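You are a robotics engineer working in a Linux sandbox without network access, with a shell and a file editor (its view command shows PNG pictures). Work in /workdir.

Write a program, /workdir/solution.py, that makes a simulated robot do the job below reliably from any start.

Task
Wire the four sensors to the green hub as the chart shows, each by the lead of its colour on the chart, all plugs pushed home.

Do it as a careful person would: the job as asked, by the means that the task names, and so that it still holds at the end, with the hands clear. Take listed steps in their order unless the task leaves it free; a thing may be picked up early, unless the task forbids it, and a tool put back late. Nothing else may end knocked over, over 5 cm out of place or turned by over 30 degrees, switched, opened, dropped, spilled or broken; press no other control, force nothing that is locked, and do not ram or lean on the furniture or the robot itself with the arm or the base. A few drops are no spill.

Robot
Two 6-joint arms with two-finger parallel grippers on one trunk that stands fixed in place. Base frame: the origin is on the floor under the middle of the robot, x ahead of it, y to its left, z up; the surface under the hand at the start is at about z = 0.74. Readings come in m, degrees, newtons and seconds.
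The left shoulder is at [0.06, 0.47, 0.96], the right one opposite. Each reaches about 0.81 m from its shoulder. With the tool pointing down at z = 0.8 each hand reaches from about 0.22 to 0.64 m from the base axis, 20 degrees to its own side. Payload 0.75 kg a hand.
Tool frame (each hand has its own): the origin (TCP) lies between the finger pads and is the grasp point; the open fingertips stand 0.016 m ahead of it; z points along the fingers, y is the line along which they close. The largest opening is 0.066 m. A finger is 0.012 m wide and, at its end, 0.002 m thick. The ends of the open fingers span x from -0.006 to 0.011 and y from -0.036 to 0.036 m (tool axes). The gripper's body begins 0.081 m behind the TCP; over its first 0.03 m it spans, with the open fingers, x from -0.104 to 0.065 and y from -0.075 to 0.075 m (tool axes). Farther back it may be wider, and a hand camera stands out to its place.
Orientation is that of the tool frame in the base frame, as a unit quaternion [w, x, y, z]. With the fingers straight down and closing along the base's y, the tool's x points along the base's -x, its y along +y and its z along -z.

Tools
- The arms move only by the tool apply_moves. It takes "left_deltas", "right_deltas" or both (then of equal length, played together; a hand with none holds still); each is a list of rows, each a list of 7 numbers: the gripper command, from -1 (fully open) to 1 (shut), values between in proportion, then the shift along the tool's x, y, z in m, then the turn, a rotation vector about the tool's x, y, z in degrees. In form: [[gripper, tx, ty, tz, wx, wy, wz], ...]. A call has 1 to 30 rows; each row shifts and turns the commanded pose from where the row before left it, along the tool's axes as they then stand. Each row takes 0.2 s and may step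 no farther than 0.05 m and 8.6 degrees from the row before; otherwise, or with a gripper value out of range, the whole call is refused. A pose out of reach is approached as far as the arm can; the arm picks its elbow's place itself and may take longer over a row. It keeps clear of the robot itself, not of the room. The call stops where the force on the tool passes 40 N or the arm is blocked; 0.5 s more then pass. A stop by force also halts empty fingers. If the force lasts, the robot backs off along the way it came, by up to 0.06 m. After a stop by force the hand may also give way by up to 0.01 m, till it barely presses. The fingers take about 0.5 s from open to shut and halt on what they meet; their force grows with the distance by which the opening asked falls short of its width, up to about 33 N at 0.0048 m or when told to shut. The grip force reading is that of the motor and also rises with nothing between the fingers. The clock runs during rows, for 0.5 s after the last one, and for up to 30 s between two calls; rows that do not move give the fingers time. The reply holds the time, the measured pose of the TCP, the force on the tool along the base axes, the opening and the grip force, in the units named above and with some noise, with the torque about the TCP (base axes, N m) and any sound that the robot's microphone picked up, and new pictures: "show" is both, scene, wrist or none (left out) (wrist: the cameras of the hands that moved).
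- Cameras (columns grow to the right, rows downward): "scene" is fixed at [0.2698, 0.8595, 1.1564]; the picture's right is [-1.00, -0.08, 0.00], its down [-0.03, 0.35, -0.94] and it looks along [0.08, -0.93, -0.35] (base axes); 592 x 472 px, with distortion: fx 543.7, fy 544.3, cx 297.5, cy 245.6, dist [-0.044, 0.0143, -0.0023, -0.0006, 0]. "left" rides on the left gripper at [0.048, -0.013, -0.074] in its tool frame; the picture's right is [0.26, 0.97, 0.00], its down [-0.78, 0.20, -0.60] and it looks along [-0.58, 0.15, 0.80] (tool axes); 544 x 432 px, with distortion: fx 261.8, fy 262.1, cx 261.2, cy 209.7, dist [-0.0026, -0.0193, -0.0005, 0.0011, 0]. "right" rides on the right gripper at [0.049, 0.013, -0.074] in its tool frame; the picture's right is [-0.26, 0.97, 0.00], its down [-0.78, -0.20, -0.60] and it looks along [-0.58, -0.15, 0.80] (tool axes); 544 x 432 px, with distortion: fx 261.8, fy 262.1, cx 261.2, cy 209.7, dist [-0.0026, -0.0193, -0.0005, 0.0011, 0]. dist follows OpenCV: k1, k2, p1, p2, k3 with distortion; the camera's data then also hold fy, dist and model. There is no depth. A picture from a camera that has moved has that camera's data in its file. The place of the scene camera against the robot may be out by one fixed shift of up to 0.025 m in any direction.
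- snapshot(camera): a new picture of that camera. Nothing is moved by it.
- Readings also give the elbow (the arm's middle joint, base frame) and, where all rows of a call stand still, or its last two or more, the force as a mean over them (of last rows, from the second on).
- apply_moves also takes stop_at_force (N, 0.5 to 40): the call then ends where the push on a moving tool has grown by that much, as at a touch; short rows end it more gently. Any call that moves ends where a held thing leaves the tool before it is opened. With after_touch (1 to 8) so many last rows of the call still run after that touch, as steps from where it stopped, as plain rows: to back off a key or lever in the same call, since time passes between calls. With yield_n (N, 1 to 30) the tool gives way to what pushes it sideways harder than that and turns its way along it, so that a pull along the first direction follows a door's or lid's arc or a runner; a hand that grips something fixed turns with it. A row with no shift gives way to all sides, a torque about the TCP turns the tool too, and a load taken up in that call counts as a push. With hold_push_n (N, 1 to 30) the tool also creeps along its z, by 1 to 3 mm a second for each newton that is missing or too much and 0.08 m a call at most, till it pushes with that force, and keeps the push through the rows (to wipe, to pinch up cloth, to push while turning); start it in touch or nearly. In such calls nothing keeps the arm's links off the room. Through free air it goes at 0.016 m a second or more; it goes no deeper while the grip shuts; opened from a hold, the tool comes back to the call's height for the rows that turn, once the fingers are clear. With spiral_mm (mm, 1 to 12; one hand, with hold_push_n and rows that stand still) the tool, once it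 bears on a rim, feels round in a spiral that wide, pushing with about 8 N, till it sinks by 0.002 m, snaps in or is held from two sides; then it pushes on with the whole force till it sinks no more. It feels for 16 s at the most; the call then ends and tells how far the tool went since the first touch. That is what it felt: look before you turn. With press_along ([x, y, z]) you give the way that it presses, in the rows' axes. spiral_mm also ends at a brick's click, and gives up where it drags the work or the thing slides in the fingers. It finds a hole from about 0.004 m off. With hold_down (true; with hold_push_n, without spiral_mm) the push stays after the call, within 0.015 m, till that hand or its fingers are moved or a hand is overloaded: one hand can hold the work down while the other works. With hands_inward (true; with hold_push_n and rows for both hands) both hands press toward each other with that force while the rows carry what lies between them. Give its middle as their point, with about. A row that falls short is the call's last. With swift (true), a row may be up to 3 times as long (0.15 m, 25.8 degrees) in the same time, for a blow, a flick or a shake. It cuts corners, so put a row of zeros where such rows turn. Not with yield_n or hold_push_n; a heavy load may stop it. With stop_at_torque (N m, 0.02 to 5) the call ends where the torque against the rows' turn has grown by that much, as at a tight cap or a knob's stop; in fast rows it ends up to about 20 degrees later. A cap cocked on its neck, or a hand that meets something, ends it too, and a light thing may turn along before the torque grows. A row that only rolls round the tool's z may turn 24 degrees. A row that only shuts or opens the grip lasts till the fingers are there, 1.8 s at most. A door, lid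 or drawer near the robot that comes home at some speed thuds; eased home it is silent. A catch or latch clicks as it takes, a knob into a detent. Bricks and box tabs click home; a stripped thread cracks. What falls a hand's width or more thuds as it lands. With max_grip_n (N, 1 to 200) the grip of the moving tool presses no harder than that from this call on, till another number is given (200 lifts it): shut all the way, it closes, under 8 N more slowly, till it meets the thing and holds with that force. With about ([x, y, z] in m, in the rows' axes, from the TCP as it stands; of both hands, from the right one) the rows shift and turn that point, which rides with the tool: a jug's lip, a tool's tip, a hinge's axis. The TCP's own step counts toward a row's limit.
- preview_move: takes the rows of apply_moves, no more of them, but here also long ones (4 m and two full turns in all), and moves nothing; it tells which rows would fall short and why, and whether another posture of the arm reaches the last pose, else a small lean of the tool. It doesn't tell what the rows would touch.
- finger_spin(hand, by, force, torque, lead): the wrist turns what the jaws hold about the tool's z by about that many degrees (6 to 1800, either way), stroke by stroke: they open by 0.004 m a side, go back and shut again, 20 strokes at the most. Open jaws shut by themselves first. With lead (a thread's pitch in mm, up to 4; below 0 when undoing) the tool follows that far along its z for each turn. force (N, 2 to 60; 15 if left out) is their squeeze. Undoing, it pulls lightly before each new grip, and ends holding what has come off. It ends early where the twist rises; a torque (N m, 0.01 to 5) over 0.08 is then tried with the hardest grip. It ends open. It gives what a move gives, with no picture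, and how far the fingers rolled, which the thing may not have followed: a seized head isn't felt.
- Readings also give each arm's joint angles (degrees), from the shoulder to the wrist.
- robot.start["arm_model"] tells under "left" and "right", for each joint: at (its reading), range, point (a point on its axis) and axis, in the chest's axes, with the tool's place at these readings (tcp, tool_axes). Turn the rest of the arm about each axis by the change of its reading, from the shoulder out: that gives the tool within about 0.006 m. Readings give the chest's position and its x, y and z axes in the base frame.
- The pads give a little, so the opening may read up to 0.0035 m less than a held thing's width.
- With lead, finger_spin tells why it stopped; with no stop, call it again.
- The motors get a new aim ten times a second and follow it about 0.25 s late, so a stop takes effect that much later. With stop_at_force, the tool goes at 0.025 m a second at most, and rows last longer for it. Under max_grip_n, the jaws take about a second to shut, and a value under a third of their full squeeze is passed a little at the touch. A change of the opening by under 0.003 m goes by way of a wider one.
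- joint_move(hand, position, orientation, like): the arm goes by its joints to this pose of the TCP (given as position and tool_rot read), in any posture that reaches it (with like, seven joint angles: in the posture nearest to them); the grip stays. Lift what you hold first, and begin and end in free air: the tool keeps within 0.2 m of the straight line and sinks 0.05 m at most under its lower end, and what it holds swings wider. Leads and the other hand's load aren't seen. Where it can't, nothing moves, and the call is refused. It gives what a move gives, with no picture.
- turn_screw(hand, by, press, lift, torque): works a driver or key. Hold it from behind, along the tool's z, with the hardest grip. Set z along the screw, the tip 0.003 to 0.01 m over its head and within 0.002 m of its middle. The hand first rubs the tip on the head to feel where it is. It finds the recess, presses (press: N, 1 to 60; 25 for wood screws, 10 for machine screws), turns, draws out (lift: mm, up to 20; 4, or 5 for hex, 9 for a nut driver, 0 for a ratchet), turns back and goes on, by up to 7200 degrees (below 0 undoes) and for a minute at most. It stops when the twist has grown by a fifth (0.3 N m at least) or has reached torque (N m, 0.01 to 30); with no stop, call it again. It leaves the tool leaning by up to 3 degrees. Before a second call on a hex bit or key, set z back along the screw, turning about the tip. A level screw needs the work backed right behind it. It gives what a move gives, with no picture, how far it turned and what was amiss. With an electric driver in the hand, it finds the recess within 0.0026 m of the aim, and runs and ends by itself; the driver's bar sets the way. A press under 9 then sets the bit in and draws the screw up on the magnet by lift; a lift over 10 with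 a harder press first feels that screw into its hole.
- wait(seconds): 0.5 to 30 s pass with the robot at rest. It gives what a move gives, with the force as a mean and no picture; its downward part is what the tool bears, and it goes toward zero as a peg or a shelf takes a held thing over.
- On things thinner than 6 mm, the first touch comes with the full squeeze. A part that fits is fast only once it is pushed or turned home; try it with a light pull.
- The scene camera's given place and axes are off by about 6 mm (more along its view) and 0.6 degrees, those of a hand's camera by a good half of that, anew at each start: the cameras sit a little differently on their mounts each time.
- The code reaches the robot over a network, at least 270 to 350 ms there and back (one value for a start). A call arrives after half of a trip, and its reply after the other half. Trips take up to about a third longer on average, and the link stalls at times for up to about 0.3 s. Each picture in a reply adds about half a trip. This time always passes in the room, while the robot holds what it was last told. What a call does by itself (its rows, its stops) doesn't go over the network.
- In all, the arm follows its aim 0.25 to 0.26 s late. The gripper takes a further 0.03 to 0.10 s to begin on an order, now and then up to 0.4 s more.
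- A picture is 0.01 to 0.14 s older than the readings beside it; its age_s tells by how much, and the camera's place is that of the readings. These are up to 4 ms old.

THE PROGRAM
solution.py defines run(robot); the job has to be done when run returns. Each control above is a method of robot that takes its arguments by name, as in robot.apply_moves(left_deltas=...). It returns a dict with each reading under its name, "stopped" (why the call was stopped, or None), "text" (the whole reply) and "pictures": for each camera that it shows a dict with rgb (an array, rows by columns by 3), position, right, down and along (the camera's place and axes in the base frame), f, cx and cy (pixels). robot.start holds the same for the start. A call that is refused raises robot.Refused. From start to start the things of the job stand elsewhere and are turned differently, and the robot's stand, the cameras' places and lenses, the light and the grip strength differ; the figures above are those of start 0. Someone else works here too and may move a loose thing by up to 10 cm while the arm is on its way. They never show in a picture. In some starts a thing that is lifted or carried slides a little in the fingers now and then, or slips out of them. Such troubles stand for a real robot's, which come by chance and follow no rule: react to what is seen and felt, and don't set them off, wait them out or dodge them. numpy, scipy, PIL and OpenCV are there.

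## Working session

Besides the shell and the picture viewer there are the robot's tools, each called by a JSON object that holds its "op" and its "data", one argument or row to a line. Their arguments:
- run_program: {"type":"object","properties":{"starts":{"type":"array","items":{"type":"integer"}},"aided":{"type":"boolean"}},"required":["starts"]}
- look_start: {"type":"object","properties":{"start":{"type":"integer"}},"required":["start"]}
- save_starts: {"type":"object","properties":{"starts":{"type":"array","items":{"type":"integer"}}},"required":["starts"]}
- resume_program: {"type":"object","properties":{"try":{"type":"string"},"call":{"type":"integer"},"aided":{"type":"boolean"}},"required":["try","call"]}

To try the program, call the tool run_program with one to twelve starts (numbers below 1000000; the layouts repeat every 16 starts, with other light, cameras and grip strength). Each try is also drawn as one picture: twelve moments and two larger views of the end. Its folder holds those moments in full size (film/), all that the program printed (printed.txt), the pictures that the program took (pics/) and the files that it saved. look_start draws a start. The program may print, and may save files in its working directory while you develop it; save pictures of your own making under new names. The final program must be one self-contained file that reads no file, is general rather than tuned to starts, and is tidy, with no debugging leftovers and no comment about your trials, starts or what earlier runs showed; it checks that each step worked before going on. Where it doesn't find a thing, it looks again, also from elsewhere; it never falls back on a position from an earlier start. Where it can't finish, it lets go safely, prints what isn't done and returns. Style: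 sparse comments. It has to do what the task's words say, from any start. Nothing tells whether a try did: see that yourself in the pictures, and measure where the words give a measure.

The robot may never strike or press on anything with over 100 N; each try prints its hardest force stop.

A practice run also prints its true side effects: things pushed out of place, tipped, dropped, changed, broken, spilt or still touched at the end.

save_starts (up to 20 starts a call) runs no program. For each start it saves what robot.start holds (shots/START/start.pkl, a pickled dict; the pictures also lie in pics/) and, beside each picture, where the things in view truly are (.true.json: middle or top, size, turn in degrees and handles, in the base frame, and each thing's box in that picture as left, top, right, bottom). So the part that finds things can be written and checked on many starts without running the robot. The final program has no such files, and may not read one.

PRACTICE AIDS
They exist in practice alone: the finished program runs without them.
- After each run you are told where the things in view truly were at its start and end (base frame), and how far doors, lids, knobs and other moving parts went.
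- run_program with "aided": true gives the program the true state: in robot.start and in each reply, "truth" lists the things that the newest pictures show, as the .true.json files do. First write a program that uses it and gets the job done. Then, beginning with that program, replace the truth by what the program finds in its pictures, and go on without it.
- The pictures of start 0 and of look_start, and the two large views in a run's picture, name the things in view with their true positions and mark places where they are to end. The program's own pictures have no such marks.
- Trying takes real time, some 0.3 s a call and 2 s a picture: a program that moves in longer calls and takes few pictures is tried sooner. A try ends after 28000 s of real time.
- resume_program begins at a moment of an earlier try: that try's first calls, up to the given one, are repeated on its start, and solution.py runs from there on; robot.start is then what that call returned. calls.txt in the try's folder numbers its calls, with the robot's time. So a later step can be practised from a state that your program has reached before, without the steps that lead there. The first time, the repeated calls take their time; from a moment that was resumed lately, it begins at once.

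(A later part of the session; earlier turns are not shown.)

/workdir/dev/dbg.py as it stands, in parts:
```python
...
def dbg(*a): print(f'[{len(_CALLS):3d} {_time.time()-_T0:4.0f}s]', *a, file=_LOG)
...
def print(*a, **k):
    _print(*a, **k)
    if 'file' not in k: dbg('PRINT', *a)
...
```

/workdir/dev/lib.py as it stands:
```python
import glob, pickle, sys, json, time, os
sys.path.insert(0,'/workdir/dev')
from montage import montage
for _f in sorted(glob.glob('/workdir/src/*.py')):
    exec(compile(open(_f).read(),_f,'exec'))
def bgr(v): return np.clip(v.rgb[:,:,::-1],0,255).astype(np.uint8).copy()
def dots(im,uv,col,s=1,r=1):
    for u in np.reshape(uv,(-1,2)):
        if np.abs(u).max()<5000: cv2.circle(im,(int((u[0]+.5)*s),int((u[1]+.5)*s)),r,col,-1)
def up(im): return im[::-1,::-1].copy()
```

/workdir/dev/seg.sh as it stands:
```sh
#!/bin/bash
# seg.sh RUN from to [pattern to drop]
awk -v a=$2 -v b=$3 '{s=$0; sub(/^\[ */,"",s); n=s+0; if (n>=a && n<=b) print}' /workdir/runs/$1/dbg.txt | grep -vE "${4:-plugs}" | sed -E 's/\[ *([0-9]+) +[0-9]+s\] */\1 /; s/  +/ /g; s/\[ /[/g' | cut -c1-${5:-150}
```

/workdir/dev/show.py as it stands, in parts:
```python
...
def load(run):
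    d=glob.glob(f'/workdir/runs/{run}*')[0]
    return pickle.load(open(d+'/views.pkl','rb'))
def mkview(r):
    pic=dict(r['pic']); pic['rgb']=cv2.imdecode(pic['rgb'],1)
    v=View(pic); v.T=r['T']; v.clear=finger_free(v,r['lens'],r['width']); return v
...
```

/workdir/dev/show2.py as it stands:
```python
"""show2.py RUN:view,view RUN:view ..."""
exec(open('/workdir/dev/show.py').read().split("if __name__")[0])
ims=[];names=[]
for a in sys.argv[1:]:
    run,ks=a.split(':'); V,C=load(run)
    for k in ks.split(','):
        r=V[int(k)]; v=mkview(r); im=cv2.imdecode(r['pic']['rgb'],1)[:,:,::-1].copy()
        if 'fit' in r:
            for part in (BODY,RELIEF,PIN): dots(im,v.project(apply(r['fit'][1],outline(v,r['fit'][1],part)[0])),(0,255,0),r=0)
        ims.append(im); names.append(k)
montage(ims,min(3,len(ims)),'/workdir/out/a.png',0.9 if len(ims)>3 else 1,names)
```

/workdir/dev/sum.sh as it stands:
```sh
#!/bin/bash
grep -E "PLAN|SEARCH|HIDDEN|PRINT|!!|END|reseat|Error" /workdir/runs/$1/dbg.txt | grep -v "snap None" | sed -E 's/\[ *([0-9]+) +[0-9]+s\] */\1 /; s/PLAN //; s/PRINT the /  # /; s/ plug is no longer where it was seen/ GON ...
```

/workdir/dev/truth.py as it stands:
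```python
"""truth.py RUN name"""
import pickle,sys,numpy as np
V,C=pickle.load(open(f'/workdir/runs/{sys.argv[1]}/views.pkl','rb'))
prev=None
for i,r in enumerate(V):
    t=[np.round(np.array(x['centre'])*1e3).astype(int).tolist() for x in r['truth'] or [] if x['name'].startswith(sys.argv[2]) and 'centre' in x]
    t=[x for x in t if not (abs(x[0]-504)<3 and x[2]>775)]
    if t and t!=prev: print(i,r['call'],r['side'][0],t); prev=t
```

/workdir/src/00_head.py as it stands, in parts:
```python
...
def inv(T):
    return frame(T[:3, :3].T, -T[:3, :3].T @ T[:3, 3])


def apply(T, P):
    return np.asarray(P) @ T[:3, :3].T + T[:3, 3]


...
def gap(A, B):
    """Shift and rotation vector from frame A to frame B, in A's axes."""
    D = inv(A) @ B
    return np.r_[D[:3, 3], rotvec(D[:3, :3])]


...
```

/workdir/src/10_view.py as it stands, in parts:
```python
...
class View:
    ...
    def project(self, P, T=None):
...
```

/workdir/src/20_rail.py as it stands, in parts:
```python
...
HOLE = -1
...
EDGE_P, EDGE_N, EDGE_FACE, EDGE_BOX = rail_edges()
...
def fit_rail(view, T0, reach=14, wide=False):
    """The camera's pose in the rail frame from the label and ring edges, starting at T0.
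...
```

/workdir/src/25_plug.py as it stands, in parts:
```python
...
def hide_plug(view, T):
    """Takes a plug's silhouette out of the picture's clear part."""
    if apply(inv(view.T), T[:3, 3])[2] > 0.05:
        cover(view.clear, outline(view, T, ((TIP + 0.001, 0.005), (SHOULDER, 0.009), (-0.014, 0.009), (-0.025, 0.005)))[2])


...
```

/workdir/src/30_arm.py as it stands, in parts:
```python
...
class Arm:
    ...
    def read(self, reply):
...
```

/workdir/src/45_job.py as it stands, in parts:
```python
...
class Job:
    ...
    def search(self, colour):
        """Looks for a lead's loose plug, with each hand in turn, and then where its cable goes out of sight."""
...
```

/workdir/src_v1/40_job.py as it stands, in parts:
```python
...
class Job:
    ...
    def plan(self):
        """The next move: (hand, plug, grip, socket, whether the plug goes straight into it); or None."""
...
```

```bash
cd /workdir && dev/sum.sh 021_start53 110 | head -24; dev/seg.sh 021_start53 17 75 "plugs" 140; python3 dev/truth.py 021_start53 "black plug" | awk '$2<=190' | cut -c1-100 | awk 'NR%2==1'
```

```text
16 connect l pink -189,175 h-63 f0 y255 p18 r0 a0 o28
35 !! thud None
46 SEARCH pink 0
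52 SEARCH pink 1
61 HIDDEN pink [-266.   246.9    7.5] h-153 el0
65 tug l pink -266,247 h-153 f0H y21 
77 SEARCH pink 0
80 connect r black -196,-94 h80 f0 y-255 p18 r0 a0 o28
133   # black plug does not go into its socket
138 connect r black -158,-88 h25 f0 y-255 p10 r0 a0 o28
189   # black plug does not go into its socket
192 !! thud, thud None
194 SEARCH black 0
200 SEARCH black 1
209 HIDDEN black [ -68.1 -136.     7.5] h105 el0
213 connect l yellow -68,94 h-69 f0 y63 p26 r0 a0 o28
228 PRINT a cable lies across the yellow plug
229 tug l yellow -65,86 h-65 f3 y63 
241 connect l yellow -179,61 h-103 f0 y63 p26 r0 a-4 o20
267 SEARCH yellow 0
271 relay r teal -103,-160 h106 f0 y155 p10 r0 a0 o28
286 connect l teal -149,92 h23 f0 y155 p18 r0 a0 o28
315 SEARCH teal 0
326 !! None stopped in row 8 (left hand): the held thing left the tool; the commanded pose is now the measured
19 go [-227.2 -309.4 239.5] [-0.5 -0. -0. ] err [-2.8 -0.9 -1.6] [-0.1 0.2 0.8] F [9.4 3.2 -1.6] w 66.2
19 pick
20 go [-188.3 174.7 83.9] [-62.7 18. 0. ] err [0.2 -0. -4.4] [-0.1 0.4 -0.7] F [-5.7 9.3 3.1] w 40.1
20 view 12 left edges 149 corr [0.1 0.2 -0.2]
21 grasp 0.002 w 2.2
22 go [-191.4 180.5 39.9] [-62.5 18. 0. ] err [-0.2 -0.7 0.3] [0.2 0.4 0.3] F [-6.5 8. 4.4] w 2.2
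23 grasp 0.028 w 28.0
23 view 13 left edges 134 corr [0.1 0.1 -0. ]
24 go [-190.2 177.7 29.9] [-62.5 18. 0. ] err [0.5 -0.1 0.1] [0.1 -0. 0.1] F [-5.1 6.8 5.2] w 28.0
25 go [-188.5 174.5 18.9] [-62.5 18. 0. ] err [-0.1 0.6 0. ] [-0.1 0.1 -0. ] F [-5.5 8.2 5.8] w 28.0
26 grasp 0 w 13.7
27 go [-188.5 174.5 68.9] [-62.5 18. 0. ] err [0.3 0.8 2.4] [-0.4 -0.3 -0.2] F [-0.2 0.6 -9.2] w 13.7
27 view 14 left edges 88 corr [0. 0. -0.2]
27 held [3.4 0.3 11. ] pitch 18.3 tip [-171.5 144.8 17.1] h-62.1 el0.0
28 go [-78.5 254.7 54.2] [-0. 18.3 -0. ] err [-3.7 1.3 -4.2] [-0.2 0.8 0.1] F [-1.8 0.7 3.4] w 13.8
28 view 15 left edges 36 corr [0.3 -0.2 0.4]
28 held [3.6 0.3 10.7] pitch 17.9 tip [-47.6 255.2 -3.6] h-0.6 el-0.3
29 go [-67.2 254.7 54. ] [0.3 17.9 -0. ] err [0.3 -1.6 1.3] [0.4 0.1 0.1] F [-10.2 8.1 2.1] w 13.7
30 go [-58.2 254.7 54. ] [0.3 17.9 -0. ] err [0.5 -0.5 0.5] [0.3 0.1 0.2] F [-11.1 7.9 1.4] w 13.7
30 view 16 left edges 44 corr [-0. -0.4 0.6]
30 held [3.6 0.3 10.7] pitch 17.4 tip [-23.9 253.7 0.9] h-0.4 el0.4
30 push
31 press 0.0 tip [-21.2 -0.7 -0.3] F [-11.1 8.3 2. ]
32 press 0.0 tip [-18.1 -0.4 -0.2] F [-11.4 7.9 2.8]
33 press 0.0 tip [-14.3 0.5 -0.2] F [-11.3 7. 2. ]
33 view 17 left edges 38 corr [-0. -0.3 0.4]
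33 held [3.5 0.2 10.7] pitch 17.3 tip [-14.6 255.3 -0.4] h0.1 el-0.1
34 press 0.0 tip [-11.9 0.2 0.1] F [-11.4 7.4 2.1]
35 !! thud None
35 press 0.0 tip [-9.1 -0.1 -0.7] F [-12. 8.3 1.5]
36 press 0.0 tip [-6.7 0.4 -0.4] F [-12.1 9.3 2.1]
37 press 0.0 tip [-3.5 -0.3 0.1] F [-12. 9.2 2.9]
37 view 18 left edges 45 corr [0.4 -0.2 0.2]
37 held [3.5 0.2 10.7] pitch 16.8 tip [-3.1 254.6 0.1] h0.2 el0.5
38 press 0.0 tip [-2.7 -0.3 0.3] F [-13.1 7.3 2.7]
39 press 1.0 tip [1.8 0.1 0.3] F [-12.9 7.8 1.8]
40 press 4.5 tip [5.5 0. 0.1] F [-18. 9.2 4.6]
41 press 8.0 tip [8.9 0.4 0.4] F [-20.6 6.6 4.5]
42 !! snap None
42 press 11.5 tip [11.6 0.4 0.3] F [-22.7 7.1 5.4]
43 press 2.0 tip [11.5 0.3 0.3] F [-10.3 3. 7.4]
44 grasp 0.024 w 23.4
45 go [-28.7 256.2 82.7] [0.9 17.8 0.1] err [0.2 0.8 0.9] [0. -0.2 -0.2] F [12.2 -7.5 -6.4] w 23.4
46 go [-35. 255. 90.] [-60. 15. -0.] err [0.9 1.6 -0.9] [-0.3 0.2 0.2] F [-13.2 6.2 0.6] w 59.7
46 view 19 left edges 152 corr [-0.6 -0.6 0.5]
46 INSPECT 0.255 -0.6
46 SEARCH pink 0
46 survey
47 go [-150. 114.9 180. ] [0. 25. -0.] err [1.9 0.6 0.8] [-0.2 -0.5 -0.7] F [-6.8 14.3 -1.4] w 65.8
47 view 20 left edges 279 corr [-0.2 0.1 -0.3]
48 go [-90. 154.8 100. ] [0. 22. 20.] err [-1.1 -0.8 0.7] [0.1 0.2 -0.1] F [2.1 -2.8 5. ] w 65.8
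48 view 21 left edges 253 corr [0.2 0.4 -0.2]
49 go [-140. 114.9 110. ] [25. 5. -0.] err [1.3 -0.5 -1.2] [0.1 -0.3 -0.6] F [-10.4 14.9 -0.2] w 65.8
49 view 22 left edges 148 corr [-0. -0.2 -0. ]
50 go [-220. 134.8 110. ] [0. -5. -0.] err [-1.4 1.2 2.1] [0. -0.1 0.6] F [9.1 -13.5 -2.6] w 65.8
50 view 23 left edges 213 corr [0.1 0. -0.2]
51 go [-130. 214.8 110. ] [-70. 15. -0.] err [1.2 -1.3 2. ] [-0.1 -0.6 -0.4] F [5. -5.7 -5.3] w 65.8
51 view 24 left edges 157 corr [-0.4 -0.3 -0.1]
52 go [-160. 374.8 140. ] [-85. -0. -0.] err [-0.6 1.1 2.4] [-0.2 -0.1 0.6] F [10.5 -6.9 -2.5] w 65.8
52 view 25 left edges False corr [-0.6 -0.3 -0.1]
52 SEARCH pink 1
52 survey
55 go [-222.2 425.8 240.9] [-0.5 -0. -0. ] err [0.3 1.6 1.3] [-0.2 -0.5 -1. ] F [-0.4 -1. -8.8] w 65.8
56 go [-150. -0.4 180. ] [0. 25. -0.] err [0.9 -2.2 -9.2] [1.4 0.1 0.4] F [-7.1 -15.1 -0.4] w 66.2
56 view 26 right edges 200 corr [-0.1 -1.7 -0.7]
57 go [-90. -40.5 100. ] [0. 22. -20.] err [1.1 0. 2.8] [-0.3 -0.3 -0.1] F [1.8 3.7 5.8] w 66.2
57 view 27 right edges 262 corr [0.5 -0.2 0.8]
58 go [-140. -0.7 110. ] [-25. 5. -0.] err [-0.7 1.2 -1.6] [-0.1 0.5 0.3] F [-12.5 -17.1 0.4] w 66.2
58 view 28 right edges 190 corr [-0.3 -0. -0. ]
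59 go [-220. -20.7 110. ] [0. -5. -0.] err [-0.2 0.5 0.8] [-0. -0.1 -0.8] F [10.1 13.8 -4.7] w 66.2
59 view 29 right edges 238 corr [0. 0.6 -0.7]
60 go [-130. -100.6 110. ] [70. 15. -0.] err [0.2 0.2 2.4] [0.3 -0.4 0.4] F [13.1 10.2 -3.5] w 66.2
60 view 30 right edges 147 corr [-0.4 0.7 0.5]
61 go [-160. -260.5 140. ] [85. -0. -0.] err [-0.5 0.4 2.3] [0.3 -0.6 -0.3] F [12.1 7.5 -4.2] w 66.2
61 view 31 right edges 84 corr [0. -0. 0.1]
61 HIDDEN pink [-266. 246.9 7.5] h-153 el0
64 go [-227.2 -309.7 240.2] [-0.4 -0. -0. ] err [-1.4 1.5 1.1] [-0.3 0.1 0.6] F [1.1 1.2 -8.8] w 66.2
65 go [-266. 246.9 100. ] [90. 5. -0.] err [2.2 -1.9 -4.4] [0.3 -0.5 -1. ] F [-5.3 10.6 1.1] w 65.8
65 view 32 left edges False corr [-0.3 -0.4 -0.1]
65 PLAN tug l pink -266,247 h-153 f0H y21 
65 tugpose [-260.6 244.6 16.6] [21.8 2. -0. ] to [-109. 98. 44.] [80. 2. -0.]
66 go [-260.6 244.6 91.6] [21.8 2. -0. ] err [-0.8 0.3 4.1] [0.5 -0.1 0. ] F [4.1 -6.9 -4.7] w 40.0
66 view 33 left edges False corr [-0.3 -0.5 -0.1]
66 tugpose [-260.4 244.3 16.6] [11.3 2. -0. ] to [-109. 151. 44.] [80. 2. -0.]
67 grasp 0.002 w 1.6
68 go [-261.1 244.2 37.6] [11.3 2. -0. ] err [0.3 2.5 -4.1] [-0.8 0.2 0.2] F [0.7 -3.2 4.3] w 1.6
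69 grasp 0.028 w 28.5
69 view 34 left edges False corr [-0.3 -0.5 -0.1]
70 go [-260.6 243.3 27.6] [11.3 2. -0. ] err [0.3 -1.2 0.9] [-0.1 0.2 -0.5] F [-4.4 8.1 5.2] w 24.6
71 go [-260.2 243.3 16.6] [11.3 2. -0. ] err [0.4 0.9 -0.1] [0.2 -0.3 0.7] F [1.5 -4.5 10.2] w 24.2
72 grasp 0.001 w 2.2
73 go [-260.2 243.3 28.6] [11.3 2. -0. ] err [1.8 -1.7 3.3] [0.7 -0.4 0.2] F [0.2 1.7 -7.5] w 2.2
73 view 35 left edges False corr [-0.3 -0.5 -0.1]
74 go [-108.4 151.3 46.4] [80. 2. -0.] err [-0.7 -1.3 -2.2] [-0.2 0.4 0.1] F [-10.5 11.8 2.5] w 2.2
75 grasp 0.02 w 20.4
0 2 l [[280, -133, 748], [327, -143, 748]]
43 91 r [[270, -132, 748], [448, -314, 783]]
45 96 r [[254, -125, 748], [481, -310, 786]]
47 105 r [[250, -124, 748], [452, -311, 789]]
49 110 r [[250, -124, 748], [480, -311, 786]]
51 119 r [[250, -124, 748], [452, -311, 789]]
53 124 r [[250, -124, 748], [479, -310, 787]]
55 138 r [[262, -60, 748], [370, -146, 747]]
59 147 r [[261, -51, 748], [450, -313, 786]]
61 152 r [[261, -52, 748], [479, -312, 787]]
63 161 r [[259, -52, 748], [451, -311, 788]]
65 166 r [[259, -52, 748], [479, -312, 786]]
67 175 r [[256, -52, 748], [452, -313, 788]]
69 180 r [[255, -52, 748], [478, -312, 786]]
```

```bash
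cd /workdir && dev/seg.sh 021_start53 80 194 "plugs" 130 | awk 'NR<62 || NR>150'; python3 dev/show2.py 021_start53:43,44,45,46,47,70
```

```text
80 go [-140. 114.8 110. ] [25. 5. -0.] err [0.5 -1.9 -1. ] [0.4 0.5 -0.2] F [-11.2 15.6 -0.6] w 66.2
80 view 39 left edges 146 corr [-0.1 -0.2 0. ]
80 PLAN connect r black -196,-94 h80 f0 y-255 p18 r0 a0 o28
82 go [-222.1 425.8 240.7] [-0.5 -0. -0. ] err [-4.4 -1.3 4.1] [1.3 -0.8 0.4] F [9.8 -4.7 1.1] w 66.2
82 pick
83 go [-195.6 -93.4 83.9] [79.5 18. -0. ] err [0.3 -0.3 -5.3] [-0.3 0.7 0.1] F [-8.6 -8.7 3.4] w 40.2
83 view 40 right edges 35 corr [0.1 -0. -0.4]
84 grasp 0.002 w 2.0
85 go [-203.7 -95.2 40.9] [78.2 18. 10. ] err [1. -1.2 0.4] [0.2 0.5 -0. ] F [-7. -9.4 5.9] w 2.0
86 grasp 0.028 w 28.1
86 view 41 right edges False corr [0.1 -0.1 -0.4]
87 go [-203.7 -89.9 30.9] [77.8 18. 10. ] err [0.7 0. -0.4] [0.4 0.1 0.1] F [-6.2 -9.3 6.5] w 28.1
88 go [-201. -86.8 19.9] [77.8 18. 10. ] err [1.8 -0.7 0.7] [0.3 0.1 -0.2] F [-7.4 -8.1 7. ] w 28.1
89 grasp 0 w 13.9
90 go [-201. -86.8 69.9] [77.8 18. 10. ] err [0.7 0.3 2.4] [0.6 -0. -0.1] F [0.3 -2. -11. ] w 13.9
90 view 42 right edges 37 corr [0.5 -1. -0.4]
90 held [2.7 -0.9 15.2] pitch 17.7 tip [-187. -55. 14.4] h76.3 el0.4
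91 go [-80.4 -254.2 58. ] [1.1 17.7 -0. ] err [-3.5 -2. -2. ] [0.1 0.3 0.2] F [-0.6 -0.2 6.2] w 13.9
91 view 43 right edges False corr [-0.2 -1.7 -0. ]
91 held [2. -1.1 16.5] pitch 17.8 tip [-47. -257.6 -3.3] h-0.4 el-0.4
92 go [-70.4 -253.9 59. ] [1.3 17.8 -0. ] err [1.1 1.2 1.2] [-0.2 0.1 0. ] F [-10.5 -5.3 3.5] w 13.9
93 go [-61.4 -253.9 59. ] [1.3 17.8 -0. ] err [0.6 0.6 -0.1] [-0.2 -0. 0.3] F [-12.7 -5.3 1.8] w 13.9
93 view 44 right edges False corr [-0.2 -1.8 -0. ]
93 held [1.9 -1.2 16.7] pitch 17.9 tip [-23.3 -255.1 -0.5] h-0.1 el0.0
93 push
94 press 0.0 tip [-21.1 -0.2 0.3] F [-11.2 -4.7 2.2]
95 press 0.0 tip [-17.7 0. 0.4] F [-12.9 -5.1 3.2]
96 press 0.0 tip [-14.1 0.7 -0. ] F [-13.3 -4.7 2.4]
96 view 45 right edges False corr [-0.2 -1.9 -0. ]
96 held [1.8 -1.2 16.9] pitch 18.3 tip [-14.1 -254.6 -0.6] h0.0 el-0.4
97 press 0.0 tip [-12.6 0.6 -0.1] F [-13.4 -4.8 1.9]
98 press 0.0 tip [-9.1 -0.7 0.2] F [-12.5 -4.6 2.7]
99 press 0.0 tip [-6.3 0.4 0.3] F [-11.9 -4.7 2.6]
100 press 0.0 tip [-3.3 -0.1 0.1] F [-13.4 -5. 2.6]
100 view 46 right edges False corr [-0.2 -2. -0. ]
100 held [1.7 -1.3 17. ] pitch 18.1 tip [-3.2 -255.5 -0.5] h-0.1 el-0.2
101 press 0.0 tip [-1.9 -0.3 0.2] F [-13. -4.7 3.5]
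102 press 1.0 tip [-0.6 0.4 -1.2] F [-19.6 -6.2 3.3]
103 press 4.5 tip [-0.4 0.3 -1.6] F [-21.6 -4.4 6.9]
104 press 8.0 tip [-0.4 0.3 -2.3] F [-30.2 -7.7 5.9]
105 go [-82. -253.8 59.4] [1.2 18.1 0. ] err [1.8 0.4 2.8] [0.1 -0.4 0.1] F [12.4 5.1 -6.8] w 13.9
105 view 47 right edges False corr [-0.2 -1.7 -0. ]
105 held [1.8 -1.3 17. ] pitch 16.4 tip [-42.3 -254.7 3.8] h-0.0 el2.1
106 go [-70.4 -253.8 59.5] [1. 16.4 -0. ] err [-0.2 -0.2 -1. ] [-0.3 0.1 0.1] F [-12. -4.8 4.1] w 13.9
107 go [-61.4 -253.8 59.5] [1. 16.4 -0. ] err [-0.5 -0.3 -0.6] [-0.2 0.1 0.2] F [-12.7 -5.4 2.4] w 13.9
107 view 48 right edges False corr [-0.2 -1.8 -0. ]
107 held [1.8 -1.3 17. ] pitch 16.3 tip [-24.7 -255.2 -1. ] h-0.0 el-0.0
107 push
108 press 0.0 tip [-21. 0.2 -0.2] F [-11.2 -4.8 2.9]
109 press 0.0 tip [-18.6 0.1 -0. ] F [-13.1 -4.5 2.5]
110 press 0.0 tip [-14.5 -0.3 -0.4] F [-13.3 -4.6 2.9]
110 view 49 right edges False corr [-0.2 -1.9 -0. ]
110 held [1.8 -1.2 17.1] pitch 16.1 tip [-14.8 -255.2 -0.6] h0.2 el-0.1
111 press 0.0 tip [-12.7 -0.2 -0.3] F [-13.3 -4.9 2. ]
112 press 0.0 tip [-9.3 -0.2 -0.3] F [-13.5 -4.8 2.5]
113 press 0.0 tip [-6.1 -0.1 0.1] F [-13.1 -4.9 2.5]
114 press 0.0 tip [-3.8 -0.1 0. ] F [-13.2 -6.3 2.5]
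114 view 50 right edges False corr [-0.2 -2. -0.1]
114 held [1.7 -1.3 17.2] pitch 16.1 tip [-3.6 -255. -0.2] h0.2 el-0.0
115 press 0.0 tip [-2.1 0.1 -0.1] F [-12.4 -4.8 3.2]
116 press 1.0 tip [-0.5 0.2 -1.4] F [-15.6 -4.3 5.6]
170 view 66 right edges False corr [0. -0.5 0.1]
170 held [4.3 -1.3 13.9] pitch 9.0 tip [-3.1 -254.8 0.2] h0.2 el0.2
171 press 0.0 tip [-1.9 0.3 0.1] F [-14.9 -5. 1.8]
172 press 1.0 tip [-0.3 0.1 -0.5] F [-18.8 -5.2 3.6]
173 press 4.5 tip [-0.1 0.1 -1.3] F [-27.6 -6.7 5.6]
174 press 7.7 tip [0.1 0.1 -1.5] F [-23.7 -5. 7.1]
175 go [-76.3 -253.7 57.1] [0.6 9. -0. ] err [1.9 -0.1 1.7] [-0.3 -0.6 0.3] F [13.4 4.9 -6.2] w 13.7
175 view 67 right edges False corr [0. -0.4 0.1]
175 held [4.3 -1.3 13.9] pitch 8.6 tip [-42.2 -255.5 2.1] h-0.2 el1.0
176 go [-65.1 -253.7 57.1] [0.5 8.6 -0. ] err [-1.2 0.4 -1.1] [0. 0.2 0.1] F [-13.2 -3.9 2.5] w 13.7
177 go [-56.1 -253.7 57.1] [0.5 8.6 -0. ] err [-0.4 0. -0.6] [-0. 0.3 -0.3] F [-13.9 -5.9 2.6] w 13.7
177 view 68 right edges False corr [0. -0.4 0.1]
177 held [4.3 -1.3 13.9] pitch 8.4 tip [-24.4 -254.8 -0.7] h0.3 el-0.1
177 push
178 press 0.0 tip [-21.2 0.2 -0.2] F [-13.5 -4.1 2.5]
179 press 0.0 tip [-18.3 -0.1 -0.7] F [-14.4 -4.6 2. ]
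180 press 0.0 tip [-15.6 0. -0.4] F [-13.8 -5.2 2.8]
180 view 69 right edges False corr [0. -0.4 0.1]
180 held [4.3 -1.3 13.9] pitch 8.4 tip [-15.5 -255.3 -0.5] h-0.1 el-0.1
181 press 0.0 tip [-12.4 -0.2 0.3] F [-13.7 -3.7 2.8]
182 press 0.0 tip [-8.8 0.1 0.4] F [-14.4 -5. 3.1]
183 press 0.0 tip [-6.6 -0.1 0.6] F [-14.5 -4.8 2.2]
184 press 0.0 tip [-3.8 0.2 -0.6] F [-14.2 -4.4 2.5]
184 view 70 right edges False corr [0. -0.5 0.1]
184 held [4.2 -1.3 14. ] pitch 8.6 tip [-3.4 -255. -0.9] h-0.1 el-0.4
185 press 0.0 tip [-2.3 0.2 0.1] F [-14. -5.1 1.9]
186 press 1.0 tip [-0.3 0.1 0.1] F [-15.8 -4.6 4.9]
187 press 4.5 tip [-0. 0.1 -1.4] F [-26.9 -6.7 4.9]
188 press 8.0 tip [0.1 0.2 -1.6] F [-23.2 -3. 7.8]
189 go [-76.3 -253.7 57.2] [0.4 8.6 -0. ] err [1.3 -0.6 2.2] [0.2 -0.3 0.1] F [13.3 5.1 -6.3] w 13.7
189 PRINT the black plug does not go into its socket
189 recover
189 lay
190 go [-148. -89.2 37.5] [0.4 8.6 -0. ] err [-1.2 -2.8 -3.1] [0.7 0.3 -0.2] F [-3.1 -3.4 4.4] w 13.7
191 go [-148. -89.2 22.5] [0.4 8.6 -0. ] err [2.1 0.8 1.8] [-0.1 -0.4 -0. ] F [-8.5 -9.6 4.1] w 13.7
192 !! thud, thud None
192 grasp 0.03 w 29.7
193 go [-150.5 -88.4 53.8] [0.5 9. -0.2] err [1.9 1.7 1.7] [-0.5 -0.3 0.1] F [10.1 11.1 -8. ] w 29.7
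194 go [-148.6 -86.7 90. ] [0.5 9.3 -0.7] err [1.2 2.4 3.2] [-0.6 -0.3 -0.1] F [-1.7 -2.3 -8.6] w 49.9
194 view 71 right edges 146 corr [-0.3 -0.1 0.4]
194 SEARCH black 0
194 survey
```

View /workdir/out/a.png

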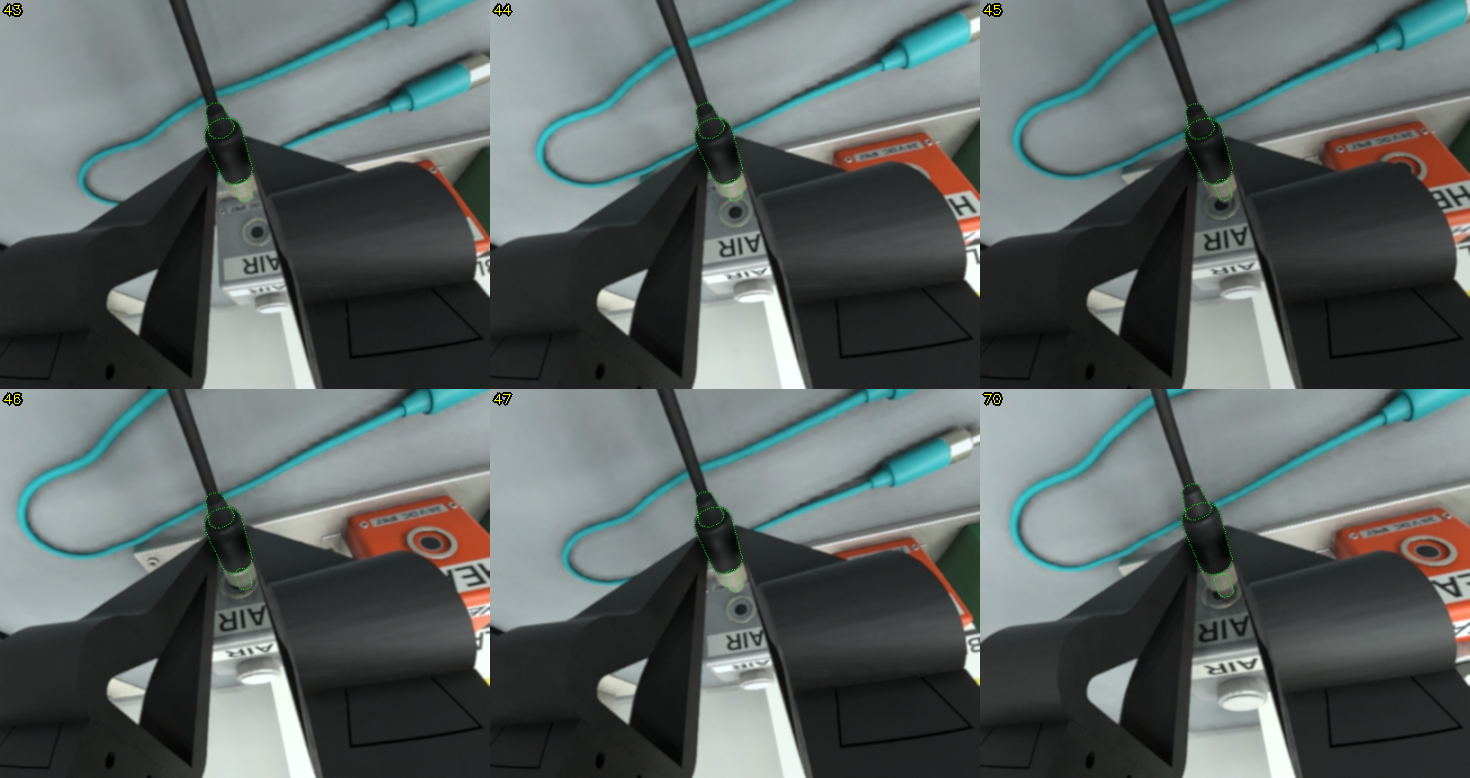

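```bash
cd /workdir && cat dev/show.py | head -50; cat > /tmp/t.py <<'E'
exec(open('/workdir/dev/show.py').read().split("if __name__")[0])
V,C=load('021_start53')
for k in (6,7,8,9,26,27,28,29,30,31,40,41,42,43,44,45,46,47,48,49,50,59,60,61,62,70,71):
    r=V[k]; v=mkview(r)
    if r['held'] is not None: hide_plug(v,r['tool']@r['held'])
    f=fit_rail(v,v.T,12)
    print(k,r['side'],r['edges'] is not None and len(r['edges']), f and (len(f[2]), np.bincount(EDGE_BOX[f[2]]+1,minlength=6), (f[0][:3,3]-v.T[:3,3]).round(4)*1e3, np.abs(v.project(EDGE_P[f[2]], f[0]) - v.project(EDGE_P[f[2]])).mean().round(1)))
r=V[43]; print(r['lens'][:3,3]*1e3, r['eye'][:3,3]*1e3, V[14]['lens'][:3,3]*1e3, V[14]['eye'][:3,3]*1e3)
E
python3 /tmp/t.py
```

```text
"""show.py RUN view numbers... : montage of logged views"""
exec(open('/workdir/dev/lib.py').read())
def load(run):
    d=glob.glob(f'/workdir/runs/{run}*')[0]
    return pickle.load(open(d+'/views.pkl','rb'))
def mkview(r):
    pic=dict(r['pic']); pic['rgb']=cv2.imdecode(pic['rgb'],1)
    v=View(pic); v.T=r['T']; v.clear=finger_free(v,r['lens'],r['width']); return v
def origin(V):
    P=np.array([t['centre'] for r in V for t in r['truth'] or [] if t['name'].endswith(' plug') and abs(t['centre'][2]-0.782)<0.0015])
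    x0=np.median(P[:,0]); P=P[abs(P[:,0]-x0)<0.002]; ys=np.array([*PORTS.values(),*SENSORS.values()])
    g=-V[-1]['base'][1,3]+np.arange(-0.02,0.02,0.0005)
    y0=g[np.argmin([np.abs(P[:,1,None]-y-ys).min(1).mean() for y in g])]
    return np.array([x0+0.0185,y0,TABLE_Z])
if __name__=='__main__':
    V,C=load(sys.argv[1]); ims=[]; nos=[int(a) for a in sys.argv[2:]]
    for k in nos:
        r=V[k]; v=mkview(r); im=cv2.imdecode(r['pic']['rgb'],1)[:,:,::-1].copy()
        if r['edges'] is not None: dots(im,v.project(EDGE_P[r['edges']]),(0,0,255),r=0)
        if 'fit' in r:
            for part in (BODY,RELIEF,PIN): dots(im,v.project(apply(r['fit'][1],outline(v,r['fit'][1],part)[0])),(0,255,0),r=0)
        ims.append(im)
    montage(ims,min(3,len(ims)),'/workdir/out/a.png',1.0,[str(k) for k in nos])
6 right 265 (256, array([  0, 160,  15,  52,   8,  21]), array([-1.1,  0.1, -1.5]), np.float64(0.0))
7 right 302 (278, array([  0, 203,   0,  69,   6,   0]), array([0.6, 0.2, 1. ]), np.float64(0.1))
8 right 179 (169, array([  0, 110,   0,   0,  36,  23]), array([ 0.3,  0.6, -1.9]), np.float64(0.1))
9 right 243 (242, array([  0, 195,   0,   0,  47,   0]), array([-0.7,  1.6, -2.2]), np.float64(0.1))
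26 right 200 (196, array([  0, 151,   0,  36,   0,   9]), array([-1.8, -0.6, -2.7]), np.float64(0.1))
27 right 262 (269, array([  0, 199,   0,  63,   7,   0]), array([ 0.4, -0. ,  0.6]), np.float64(0.0))
28 right 190 (186, array([  0, 119,   0,   0,  39,  28]), array([-1.3, -0. , -2. ]), np.float64(0.1))
29 right 238 (237, array([  0, 190,   0,   0,  47,   0]), array([-1.4,  1.9, -3.9]), np.float64(0.1))
30 right 147 (147, array([ 1, 95,  0,  0, 51,  0]), array([-1.2,  0.9, -0.3]), np.float64(0.1))
31 right 84 (84, array([ 0, 30,  0,  0,  0, 54]), array([ 1.6, -1.2, -0.6]), np.float64(0.1))
40 right 35 (36, array([ 0,  0,  0, 36,  0,  0]), array([-2.1,  7. ,  0.2]), np.float64(0.2))
41 right False (17, array([ 0,  0,  0, 17,  0,  0]), array([ 1.2, -1.4, -0.7]), np.float64(3.2))
42 right 37 (33, array([ 0, 33,  0,  0,  0,  0]), array([ 0.1,  0.3, -0.7]), np.float64(0.1))
43 right False (33, array([ 7,  0,  0,  0,  0, 26]), array([2.2, 2.7, 3.2]), np.float64(5.3))
44 right False (46, array([16,  0,  0,  0,  0, 30]), array([2.3, 1.7, 3.9]), np.float64(6.7))
45 right False (30, array([11,  0,  0,  0,  0, 19]), array([2.5, 3.5, 4.1]), np.float64(7.5))
46 right False (25, array([ 2,  0,  0,  0,  0, 23]), array([2.8, 3. , 5.5]), np.float64(8.5))
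47 right False (38, array([11,  0,  0,  0,  0, 27]), array([2.6, 2.5, 3.3]), np.float64(5.3))
48 right False (44, array([13,  0,  0,  0,  0, 31]), array([3.5, 2.5, 4.6]), np.float64(6.7))
49 right False (37, array([11,  0,  0,  0,  0, 26]), array([2.8, 2.7, 4.9]), np.float64(7.5))
50 right False (23, array([ 2,  0,  0,  0,  0, 21]), array([2.6, 2.6, 5.1]), np.float64(7.8))
59 right False (50, array([ 9,  0,  0,  0,  0, 41]), array([2.4, 2.1, 4.4]), np.float64(4.3))
60 right False (56, array([13,  0,  0,  0,  0, 43]), array([2.6, 3.5, 4.4]), np.float64(5.6))
61 right False (48, array([16,  0,  0,  0,  0, 32]), array([2.7, 1.6, 4.4]), np.float64(6.5))
62 right False (25, array([ 1,  0,  0,  0,  0, 24]), array([2. , 2. , 4.5]), np.float64(7.3))
70 right False (28, array([ 4,  0,  0,  0,  0, 24]), array([1.4, 1.7, 3.9]), np.float64(7.3))
71 right 146 (149, array([ 0, 81,  0,  0, 68,  0]), array([ 0.4, -0.4,  1.1]), np.float64(0.0))
[ 48.13677593  13.96468155 -73.03112982] [ 47.41294792  13.89969379 -72.86741953] [ 50.5792132  -14.67617708 -78.68820869] [ 50.45535191 -14.7519064  -78.68229921]
```

```bash
cd /workdir && cat > /tmp/t.py <<'E'
exec(open('/workdir/dev/show.py').read().split("if __name__")[0])
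import os
out=[]
for d in sorted(glob.glob('/workdir/runs/0[12]*_start*')):
    run=os.path.basename(d)
    if int(run[:3])<15 or not os.path.exists(d+'/views.pkl'): continue
    V,C=load(run)
    for k,r in enumerate(V):
        if r['edges'] is not None: continue
        v=mkview(r)
        if r['held'] is not None: hide_plug(v,r['tool']@r['held'])
        f=fit_rail(v,v.T,12)
        if not f or len(f[2])<24: continue
        px=np.abs(v.project(EDGE_P[f[2]], f[0]) - v.project(EDGE_P[f[2]])).mean()
        if len(f[2])<28 and px<4: continue
        P=EDGE_P[f[2]].mean(0); d3=(P-apply(v.T@inv(f[0]),P))*1e3
        print(run,k,r['side'][0],'held' if r['held'] is not None else '-',len(f[2]),np.bincount(EDGE_BOX[f[2]]+1,minlength=6),'px',px.round(1),'mm',d3.round(1),'deg',np.degrees(np.linalg.norm(gap(v.T,f[0])[3:])).round(1),flush=True)
E
timeout 560 python3 /tmp/t.py | cut -c1-130
```

```text
015_start34 44 r held 48 [16 32  0  0  0  0] px 4.7 mm [-1.9 -1.4 -1.9] deg 0.6
015_start37 57 r - 47 [ 0 41  0  0  6  0] px 4.4 mm [1.2 3.6 2.8] deg 0.7
015_start37 173 r - 27 [ 0  0 17 10  0  0] px 5.6 mm [  4.7 -14.    0.2] deg 1.6
015_start37 356 r held 25 [ 9 15  0  0  1  0] px 7.4 mm [4.1 4.2 2.6] deg 1.5
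015_start37 359 r held 24 [11 13  0  0  0  0] px 6.3 mm [1.4 2.5 3.5] deg 0.9
015_start37 364 r held 27 [12 15  0  0  0  0] px 6.6 mm [-0.5 -0.2  5.1] deg 0.6
015_start37 534 r - 25 [ 0  0  0  0  8 17] px 9.8 mm [ -2.2 -13.6   2.2] deg 2.3
015_start37 623 r held 27 [13 14  0  0  0  0] px 6.3 mm [-1.3  0.4  4.9] deg 1.8
015_start37 686 r - 24 [ 0  4  0  0 20  0] px 11.8 mm [  5.6 -23.1  -0.1] deg 1.4
015_start38 73 r held 49 [ 6 43  0  0  0  0] px 4.8 mm [-0.5 -3.5  2.5] deg 0.7
015_start38 74 r held 46 [13 33  0  0  0  0] px 4.9 mm [-1.8 -3.3  3.2] deg 1.0
015_start38 75 r held 38 [10 28  0  0  0  0] px 5.3 mm [-1.1 -3.3  3.2] deg 0.8
015_start38 76 r held 37 [ 5 32  0  0  0  0] px 5.4 mm [-0.6 -3.2  3.4] deg 0.8
015_start38 77 r held 46 [10 36  0  0  0  0] px 4.8 mm [-0.1 -3.5  2.8] deg 0.8
015_start38 78 r held 45 [16 29  0  0  0  0] px 4.6 mm [-2.1 -3.   3.5] deg 0.7
015_start38 79 r held 40 [11 29  0  0  0  0] px 4.9 mm [-1.3 -3.1  3. ] deg 0.9
015_start38 80 r held 35 [ 5 30  0  0  0  0] px 5.2 mm [-1.  -3.2  3.2] deg 0.7
015_start38 81 r held 51 [15 36  0  0  0  0] px 4.6 mm [-0.4 -3.2  2.9] deg 0.8
015_start38 82 r held 53 [16 37  0  0  0  0] px 4.9 mm [-1.3 -3.   3.4] deg 0.6
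015_start38 83 r held 48 [13 35  0  0  0  0] px 5.2 mm [-0.8 -3.1  3. ] deg 0.6
015_start38 84 r held 52 [ 9 43  0  0  0  0] px 5.7 mm [-0.4 -3.3  3.1] deg 0.8
017_start38 13 r held 40 [13  0  0  0  0 27] px 4.0 mm [-4.4 -4.   1.4] deg 1.1
017_start38 14 r held 36 [16  0  0  0  0 20] px 4.9 mm [-3.7 -4.4  1.5] deg 1.1
017_start38 15 r held 41 [14  0  0  0  0 27] px 5.6 mm [-2.3 -4.6  1.2] deg 0.5
017_start38 16 r held 31 [ 4  0  0  0  2 25] px 6.1 mm [-2.  -4.6  1.1] deg 1.2
017_start38 17 r held 41 [15  0  0  0  0 26] px 4.4 mm [-3.4 -4.1  1.7] deg 1.2
021_start53 43 r held 33 [ 7  0  0  0  0 26] px 5.3 mm [2.  3.3 2.5] deg 0.5
021_start53 44 r held 46 [16  0  0  0  0 30] px 6.7 mm [2.1 3.9 2.7] deg 1.2
021_start53 45 r held 30 [11  0  0  0  0 19] px 7.5 mm [2.1 4.  2.9] deg 1.0
021_start53 46 r held 25 [ 2  0  0  0  0 23] px 8.5 mm [2.  4.4 3.2] deg 1.3
021_start53 47 r held 38 [11  0  0  0  0 27] px 5.3 mm [2.3 3.3 2.4] deg 0.5
021_start53 48 r held 44 [13  0  0  0  0 31] px 6.7 mm [2.6 3.9 2.4] deg 1.3
021_start53 49 r held 37 [11  0  0  0  0 26] px 7.5 mm [2.1 4.4 2.7] deg 1.3
021_start53 51 r held 46 [11  0  0  0  0 35] px 5.3 mm [2.6 3.5 1.9] deg 1.3
021_start53 52 r held 50 [13  0  0  0  0 37] px 7.0 mm [2.2 4.3 2.6] deg 0.9
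021_start53 53 r held 42 [12  0  0  0  0 30] px 7.9 mm [2.3 4.5 2.8] deg 1.2
021_start53 54 r held 30 [ 3  0  0  0  0 27] px 8.8 mm [2.6 4.7 2.8] deg 1.3
021_start53 59 r held 50 [ 9  0  0  0  0 41] px 4.3 mm [1.3 1.9 2.3] deg 1.0
021_start53 60 r held 56 [13  0  0  0  0 43] px 5.6 mm [1.4 2.7 2.5] deg 1.2
021_start53 61 r held 48 [16  0  0  0  0 32] px 6.5 mm [1.8 2.8 2.7] deg 1.2
021_start53 62 r held 25 [ 1  0  0  0  0 24] px 7.3 mm [1.3 2.8 3.1] deg 0.9
021_start53 63 r held 59 [12  0  0  0  0 47] px 4.2 mm [1.3 2.1 2.1] deg 1.0
021_start53 64 r held 56 [13  0  0  0  0 43] px 5.4 mm [1.5 2.4 2.6] deg 1.0
021_start53 65 r held 47 [14  0  0  0  0 33] px 6.5 mm [1.8 2.7 2.8] deg 1.1
021_start53 67 r held 49 [ 9  0  0  0  0 40] px 4.7 mm [1.6 2.3 2.2] deg 0.9
021_start53 68 r held 59 [13  0  0  0  0 46] px 5.6 mm [1.6 2.5 2.6] deg 1.0
021_start53 69 r held 46 [13  0  0  0  0 33] px 6.5 mm [1.8 2.9 2.6] deg 1.2
021_start53 70 r held 28 [ 4  0  0  0  0 24] px 7.3 mm [1.2 3.1 3.1] deg 0.8
```

```bash
cd /workdir && cat > /tmp/t.py <<'E'
import glob,re,os
from collections import Counter
tot=Counter()
for d in sorted(glob.glob('/workdir/runs/0[12]*_start*')):
    run=os.path.basename(d)
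    if int(run[:3])<17: continue
    L=open(d+'/dbg.txt').read().split('\n'); views=[]; plan=''
    for i,l in enumerate(L):
        if 'PLAN' in l or 'reseat' in l: plan=l.split(']',1)[1].strip()
        m=re.search(r'view \d+ \w+ edges (\w+)',l)
        if m: views.append(m[1])
        if l.endswith(' push') and 'connect' in plan:
            vs=views[-2:]; ok=False; last=''
            for l2 in L[i+1:]:
                m=re.search(r'view \d+ \w+ edges (\w+)',l2)
                if m: vs.append(m[1])
                if 'snap' in l2: ok=True; break
                if 'press' in l2: last=l2.split(']',1)[1].strip()
                if ' go ' in l2 or 'PRINT' in l2: break
            n=sum(v!='False' for v in vs); tot[ok,n]+=1
            if not ok and run!='021_start53' or ok and n<3: print(run,l[1:4],ok,plan[:46],vs,last[:34])
print(sorted(tot.items()))
E
python3 /tmp/t.py
```

```text
017_start38  26 False PLAN connect r black -167,-160 h121 f0 y-255 p ['False', 'False', 'False', 'False'] press 21.6 tip [ 5.7  1.9 -3. ] F 
018_start37 734 True PLAN connect l teal -229,70 h-98 f0 y155 p18 r ['False', '31', '31', 'False'] press 8.0 tip [9.8 0.7 0.1] F [-21
019_start43  58 False PLAN connect r black -68,-32 h114 f0 y-255 p10 ['53', '47', '40', 'False'] press 8.0 tip [ 1.9  0.2 -4.2] F [
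019_start43  88 True PLAN connect r black -145,-40 h26 f0 y-255 p18 ['False', 'False', 'False', 'False'] press 8.0 tip [ 5.5  0.4 -2.1] F [
019_start43 323 False PLAN connect r teal -120,68 h52 f0 y155 p26 r0 ['False', '53', '61', '63'] press 22.8 tip [12.1  1.2 -3.9] F 
020_start46  26 True PLAN connect r black -186,-154 h116 f0 y-255 p ['False', 'False', 'False', '29'] press 8.0 tip [ 8.6  0.3 -0.7] F [
020_start46 264 True PLAN connect r black -193,-101 h73 f0 y-21 p26 ['30', 'False', 'False', 'False'] press 8.0 tip [ 8.4 -0.1 -0.1] F [
020_start48 396 False PLAN connect r yellow -190,-45 h-68 f0 y-155 p ['74', '82', '71', '58'] press 8.0 tip [ 0.9  0.3 -2.9] F [
021_start52 515 True PLAN connect r black -159,-82 h-25 f0 y-21 p26 ['47', '29', 'False', 'False'] press 8.0 tip [ 8.9 -0.2 -0.2] F [
[((False, 0), 7), ((False, 3), 2), ((False, 4), 1), ((True, 0), 1), ((True, 1), 2), ((True, 2), 2), ((True, 3), 26), ((True, 4), 121)]
```

```bash
cd /workdir && cat > /tmp/t.py <<'E'
exec(open('/workdir/dev/show.py').read().split("if __name__")[0])
for run,call in (('018_start37',734),('019_start43',58),('019_start43',88),('020_start46',26),('020_start46',264),('021_start52',515),('020_start48',396),('021_start53',93)):
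    V,C=load(run)
    for k,r in enumerate(V):
        if not call-3<=r['call']<=call+8 or r['held'] is None: continue
        v=mkview(r); hide_plug(v,r['tool']@r['held']); s=''
        for reach in (12,24):
            t=time.time(); f=fit_rail(v,v.T,reach); t=time.time()-t
            if f:
                P=EDGE_P[f[2]].mean(0); d3=(P-apply(v.T@inv(f[0]),P))*1e3
                s+=f'| {len(f[2])} h{(EDGE_BOX[f[2]]==HOLE).sum()} {d3.round(1)} {t:.2f}s'
            else: s+='| none'
        print(run,k,r['edges'] is not None,s)
E
python3 /tmp/t.py
```

```text
018_start37 334 False | none| none
018_start37 335 False | 23 h0 [0.9 0.7 0.5] 0.04s| 23 h0 [0.9 0.7 0.5] 0.03s
018_start37 336 True | 28 h4 [-0. -0.  0.] 0.04s| 28 h4 [-0. -0.  0.] 0.03s
018_start37 337 True | 29 h4 [ 0.1 -0.  -0. ] 0.04s| 29 h4 [ 0.1 -0.  -0. ] 0.03s
018_start37 338 False | 25 h2 [-0.8 -0.5  0.2] 0.04s| 25 h2 [-0.8 -0.5  0.2] 0.03s
019_start43 22 True | 104 h24 [-0. -0.  0.] 0.06s| 104 h24 [-0. -0.  0.] 0.11s
019_start43 23 True | 55 h13 [ 0.2 -0.1 -0.1] 0.05s| 55 h13 [ 0.2 -0.1 -0.1] 0.06s
019_start43 24 True | 47 h9 [-0.1 -0.   0. ] 0.04s| 47 h9 [-0.1 -0.   0. ] 0.05s
019_start43 25 True | 42 h13 [-0. -0.  0.] 0.04s| 42 h13 [-0. -0.  0.] 0.05s
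019_start43 26 False | 27 h0 [-0.1 -0.4  0.1] 0.04s| 27 h0 [-0.1 -0.4  0.1] 0.04s
019_start43 32 True | 64 h0 [-0.6 -0.2  0.2] 0.05s| 64 h0 [-0.6 -0.2  0.2] 0.06s
019_start43 33 False | 25 h5 [-0.4  0.4  0.2] 0.04s| 25 h5 [-0.4  0.4  0.2] 0.04s
019_start43 34 False | 19 h4 [-0.1  0.6  0.1] 0.04s| 19 h4 [-0.1  0.6  0.1] 0.03s
019_start43 35 False | 23 h5 [-0.4  0.4  0.2] 0.04s| 23 h5 [-0.4  0.4  0.2] 0.04s
019_start43 36 False | 20 h0 [-0.4  0.7  0.5] 0.04s| 20 h0 [-0.4  0.7  0.5] 0.03s
020_start46 12 False | none| none
020_start46 13 False | none| none
020_start46 14 False | 21 h0 [-1.1 -0.8  1.7] 0.04s| 21 h0 [-1.1 -0.8  1.7] 0.04s
020_start46 15 False | 21 h1 [-0.2 -0.9  1. ] 0.04s| 21 h1 [-0.2 -0.9  1. ] 0.04s
020_start46 16 True | 33 h0 [-0.2  0.1  0. ] 0.04s| 33 h0 [-0.2  0.1  0. ] 0.04s
020_start46 89 False | none| none
020_start46 90 True | 30 h1 [ 0.1 -0.  -0. ] 0.05s| 30 h1 [ 0.1 -0.  -0. ] 0.05s
020_start46 91 False | none| none
020_start46 92 False | none| none
020_start46 93 False | 15 h1 [0.4 0.1 0.3] 0.04s| 15 h1 [0.4 0.1 0.3] 0.04s
021_start52 203 False | 22 h0 [ 2.  -1.1 -0.6] 0.04s| 22 h0 [ 2.  -1.1 -0.6] 0.04s
021_start52 204 True | 46 h9 [ 0.2 -0.  -0.1] 0.05s| 46 h9 [ 0.2 -0.  -0.1] 0.07s
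021_start52 205 True | 29 h7 [ 0.2 -0.  -0.1] 0.05s| 29 h7 [ 0.2 -0.  -0.1] 0.05s
021_start52 206 False | 23 h4 [-0.7  0.1  0. ] 0.04s| 23 h4 [-0.7  0.1  0. ] 0.05s
021_start52 207 False | 23 h1 [-0.9  0.1  0.4] 0.05s| 23 h1 [-0.9  0.1  0.4] 0.07s
020_start48 157 False | none| none
020_start48 158 True | 74 h16 [ 0.1 -0.  -0. ] 0.06s| 74 h16 [ 0.1 -0.  -0. ] 0.07s
020_start48 159 True | 81 h16 [ 0.1 -0.  -0. ] 0.05s| 81 h16 [ 0.1 -0.  -0. ] 0.07s
020_start48 160 True | 71 h16 [ 0. -0. -0.] 0.05s| 71 h16 [ 0. -0. -0.] 0.06s
020_start48 161 True | 57 h3 [ 0. -0. -0.] 0.05s| 57 h3 [ 0. -0. -0.] 0.07s
021_start53 42 True | 33 h0 [ 0.4  0.1 -0.1] 0.04s| 33 h0 [ 0.4  0.1 -0.1] 0.04s
021_start53 43 False | 33 h7 [2.  3.3 2.5] 0.04s| 33 h7 [2.  3.3 2.5] 0.05s
021_start53 44 False | 46 h16 [2.1 3.9 2.7] 0.04s| 46 h16 [2.1 3.9 2.7] 0.06s
021_start53 45 False | 30 h11 [2.1 4.  2.9] 0.05s| 30 h11 [2.1 4.  2.9] 0.05s
021_start53 46 False | 25 h2 [2.  4.4 3.2] 0.04s| 25 h2 [2.  4.4 3.2] 0.04s
```

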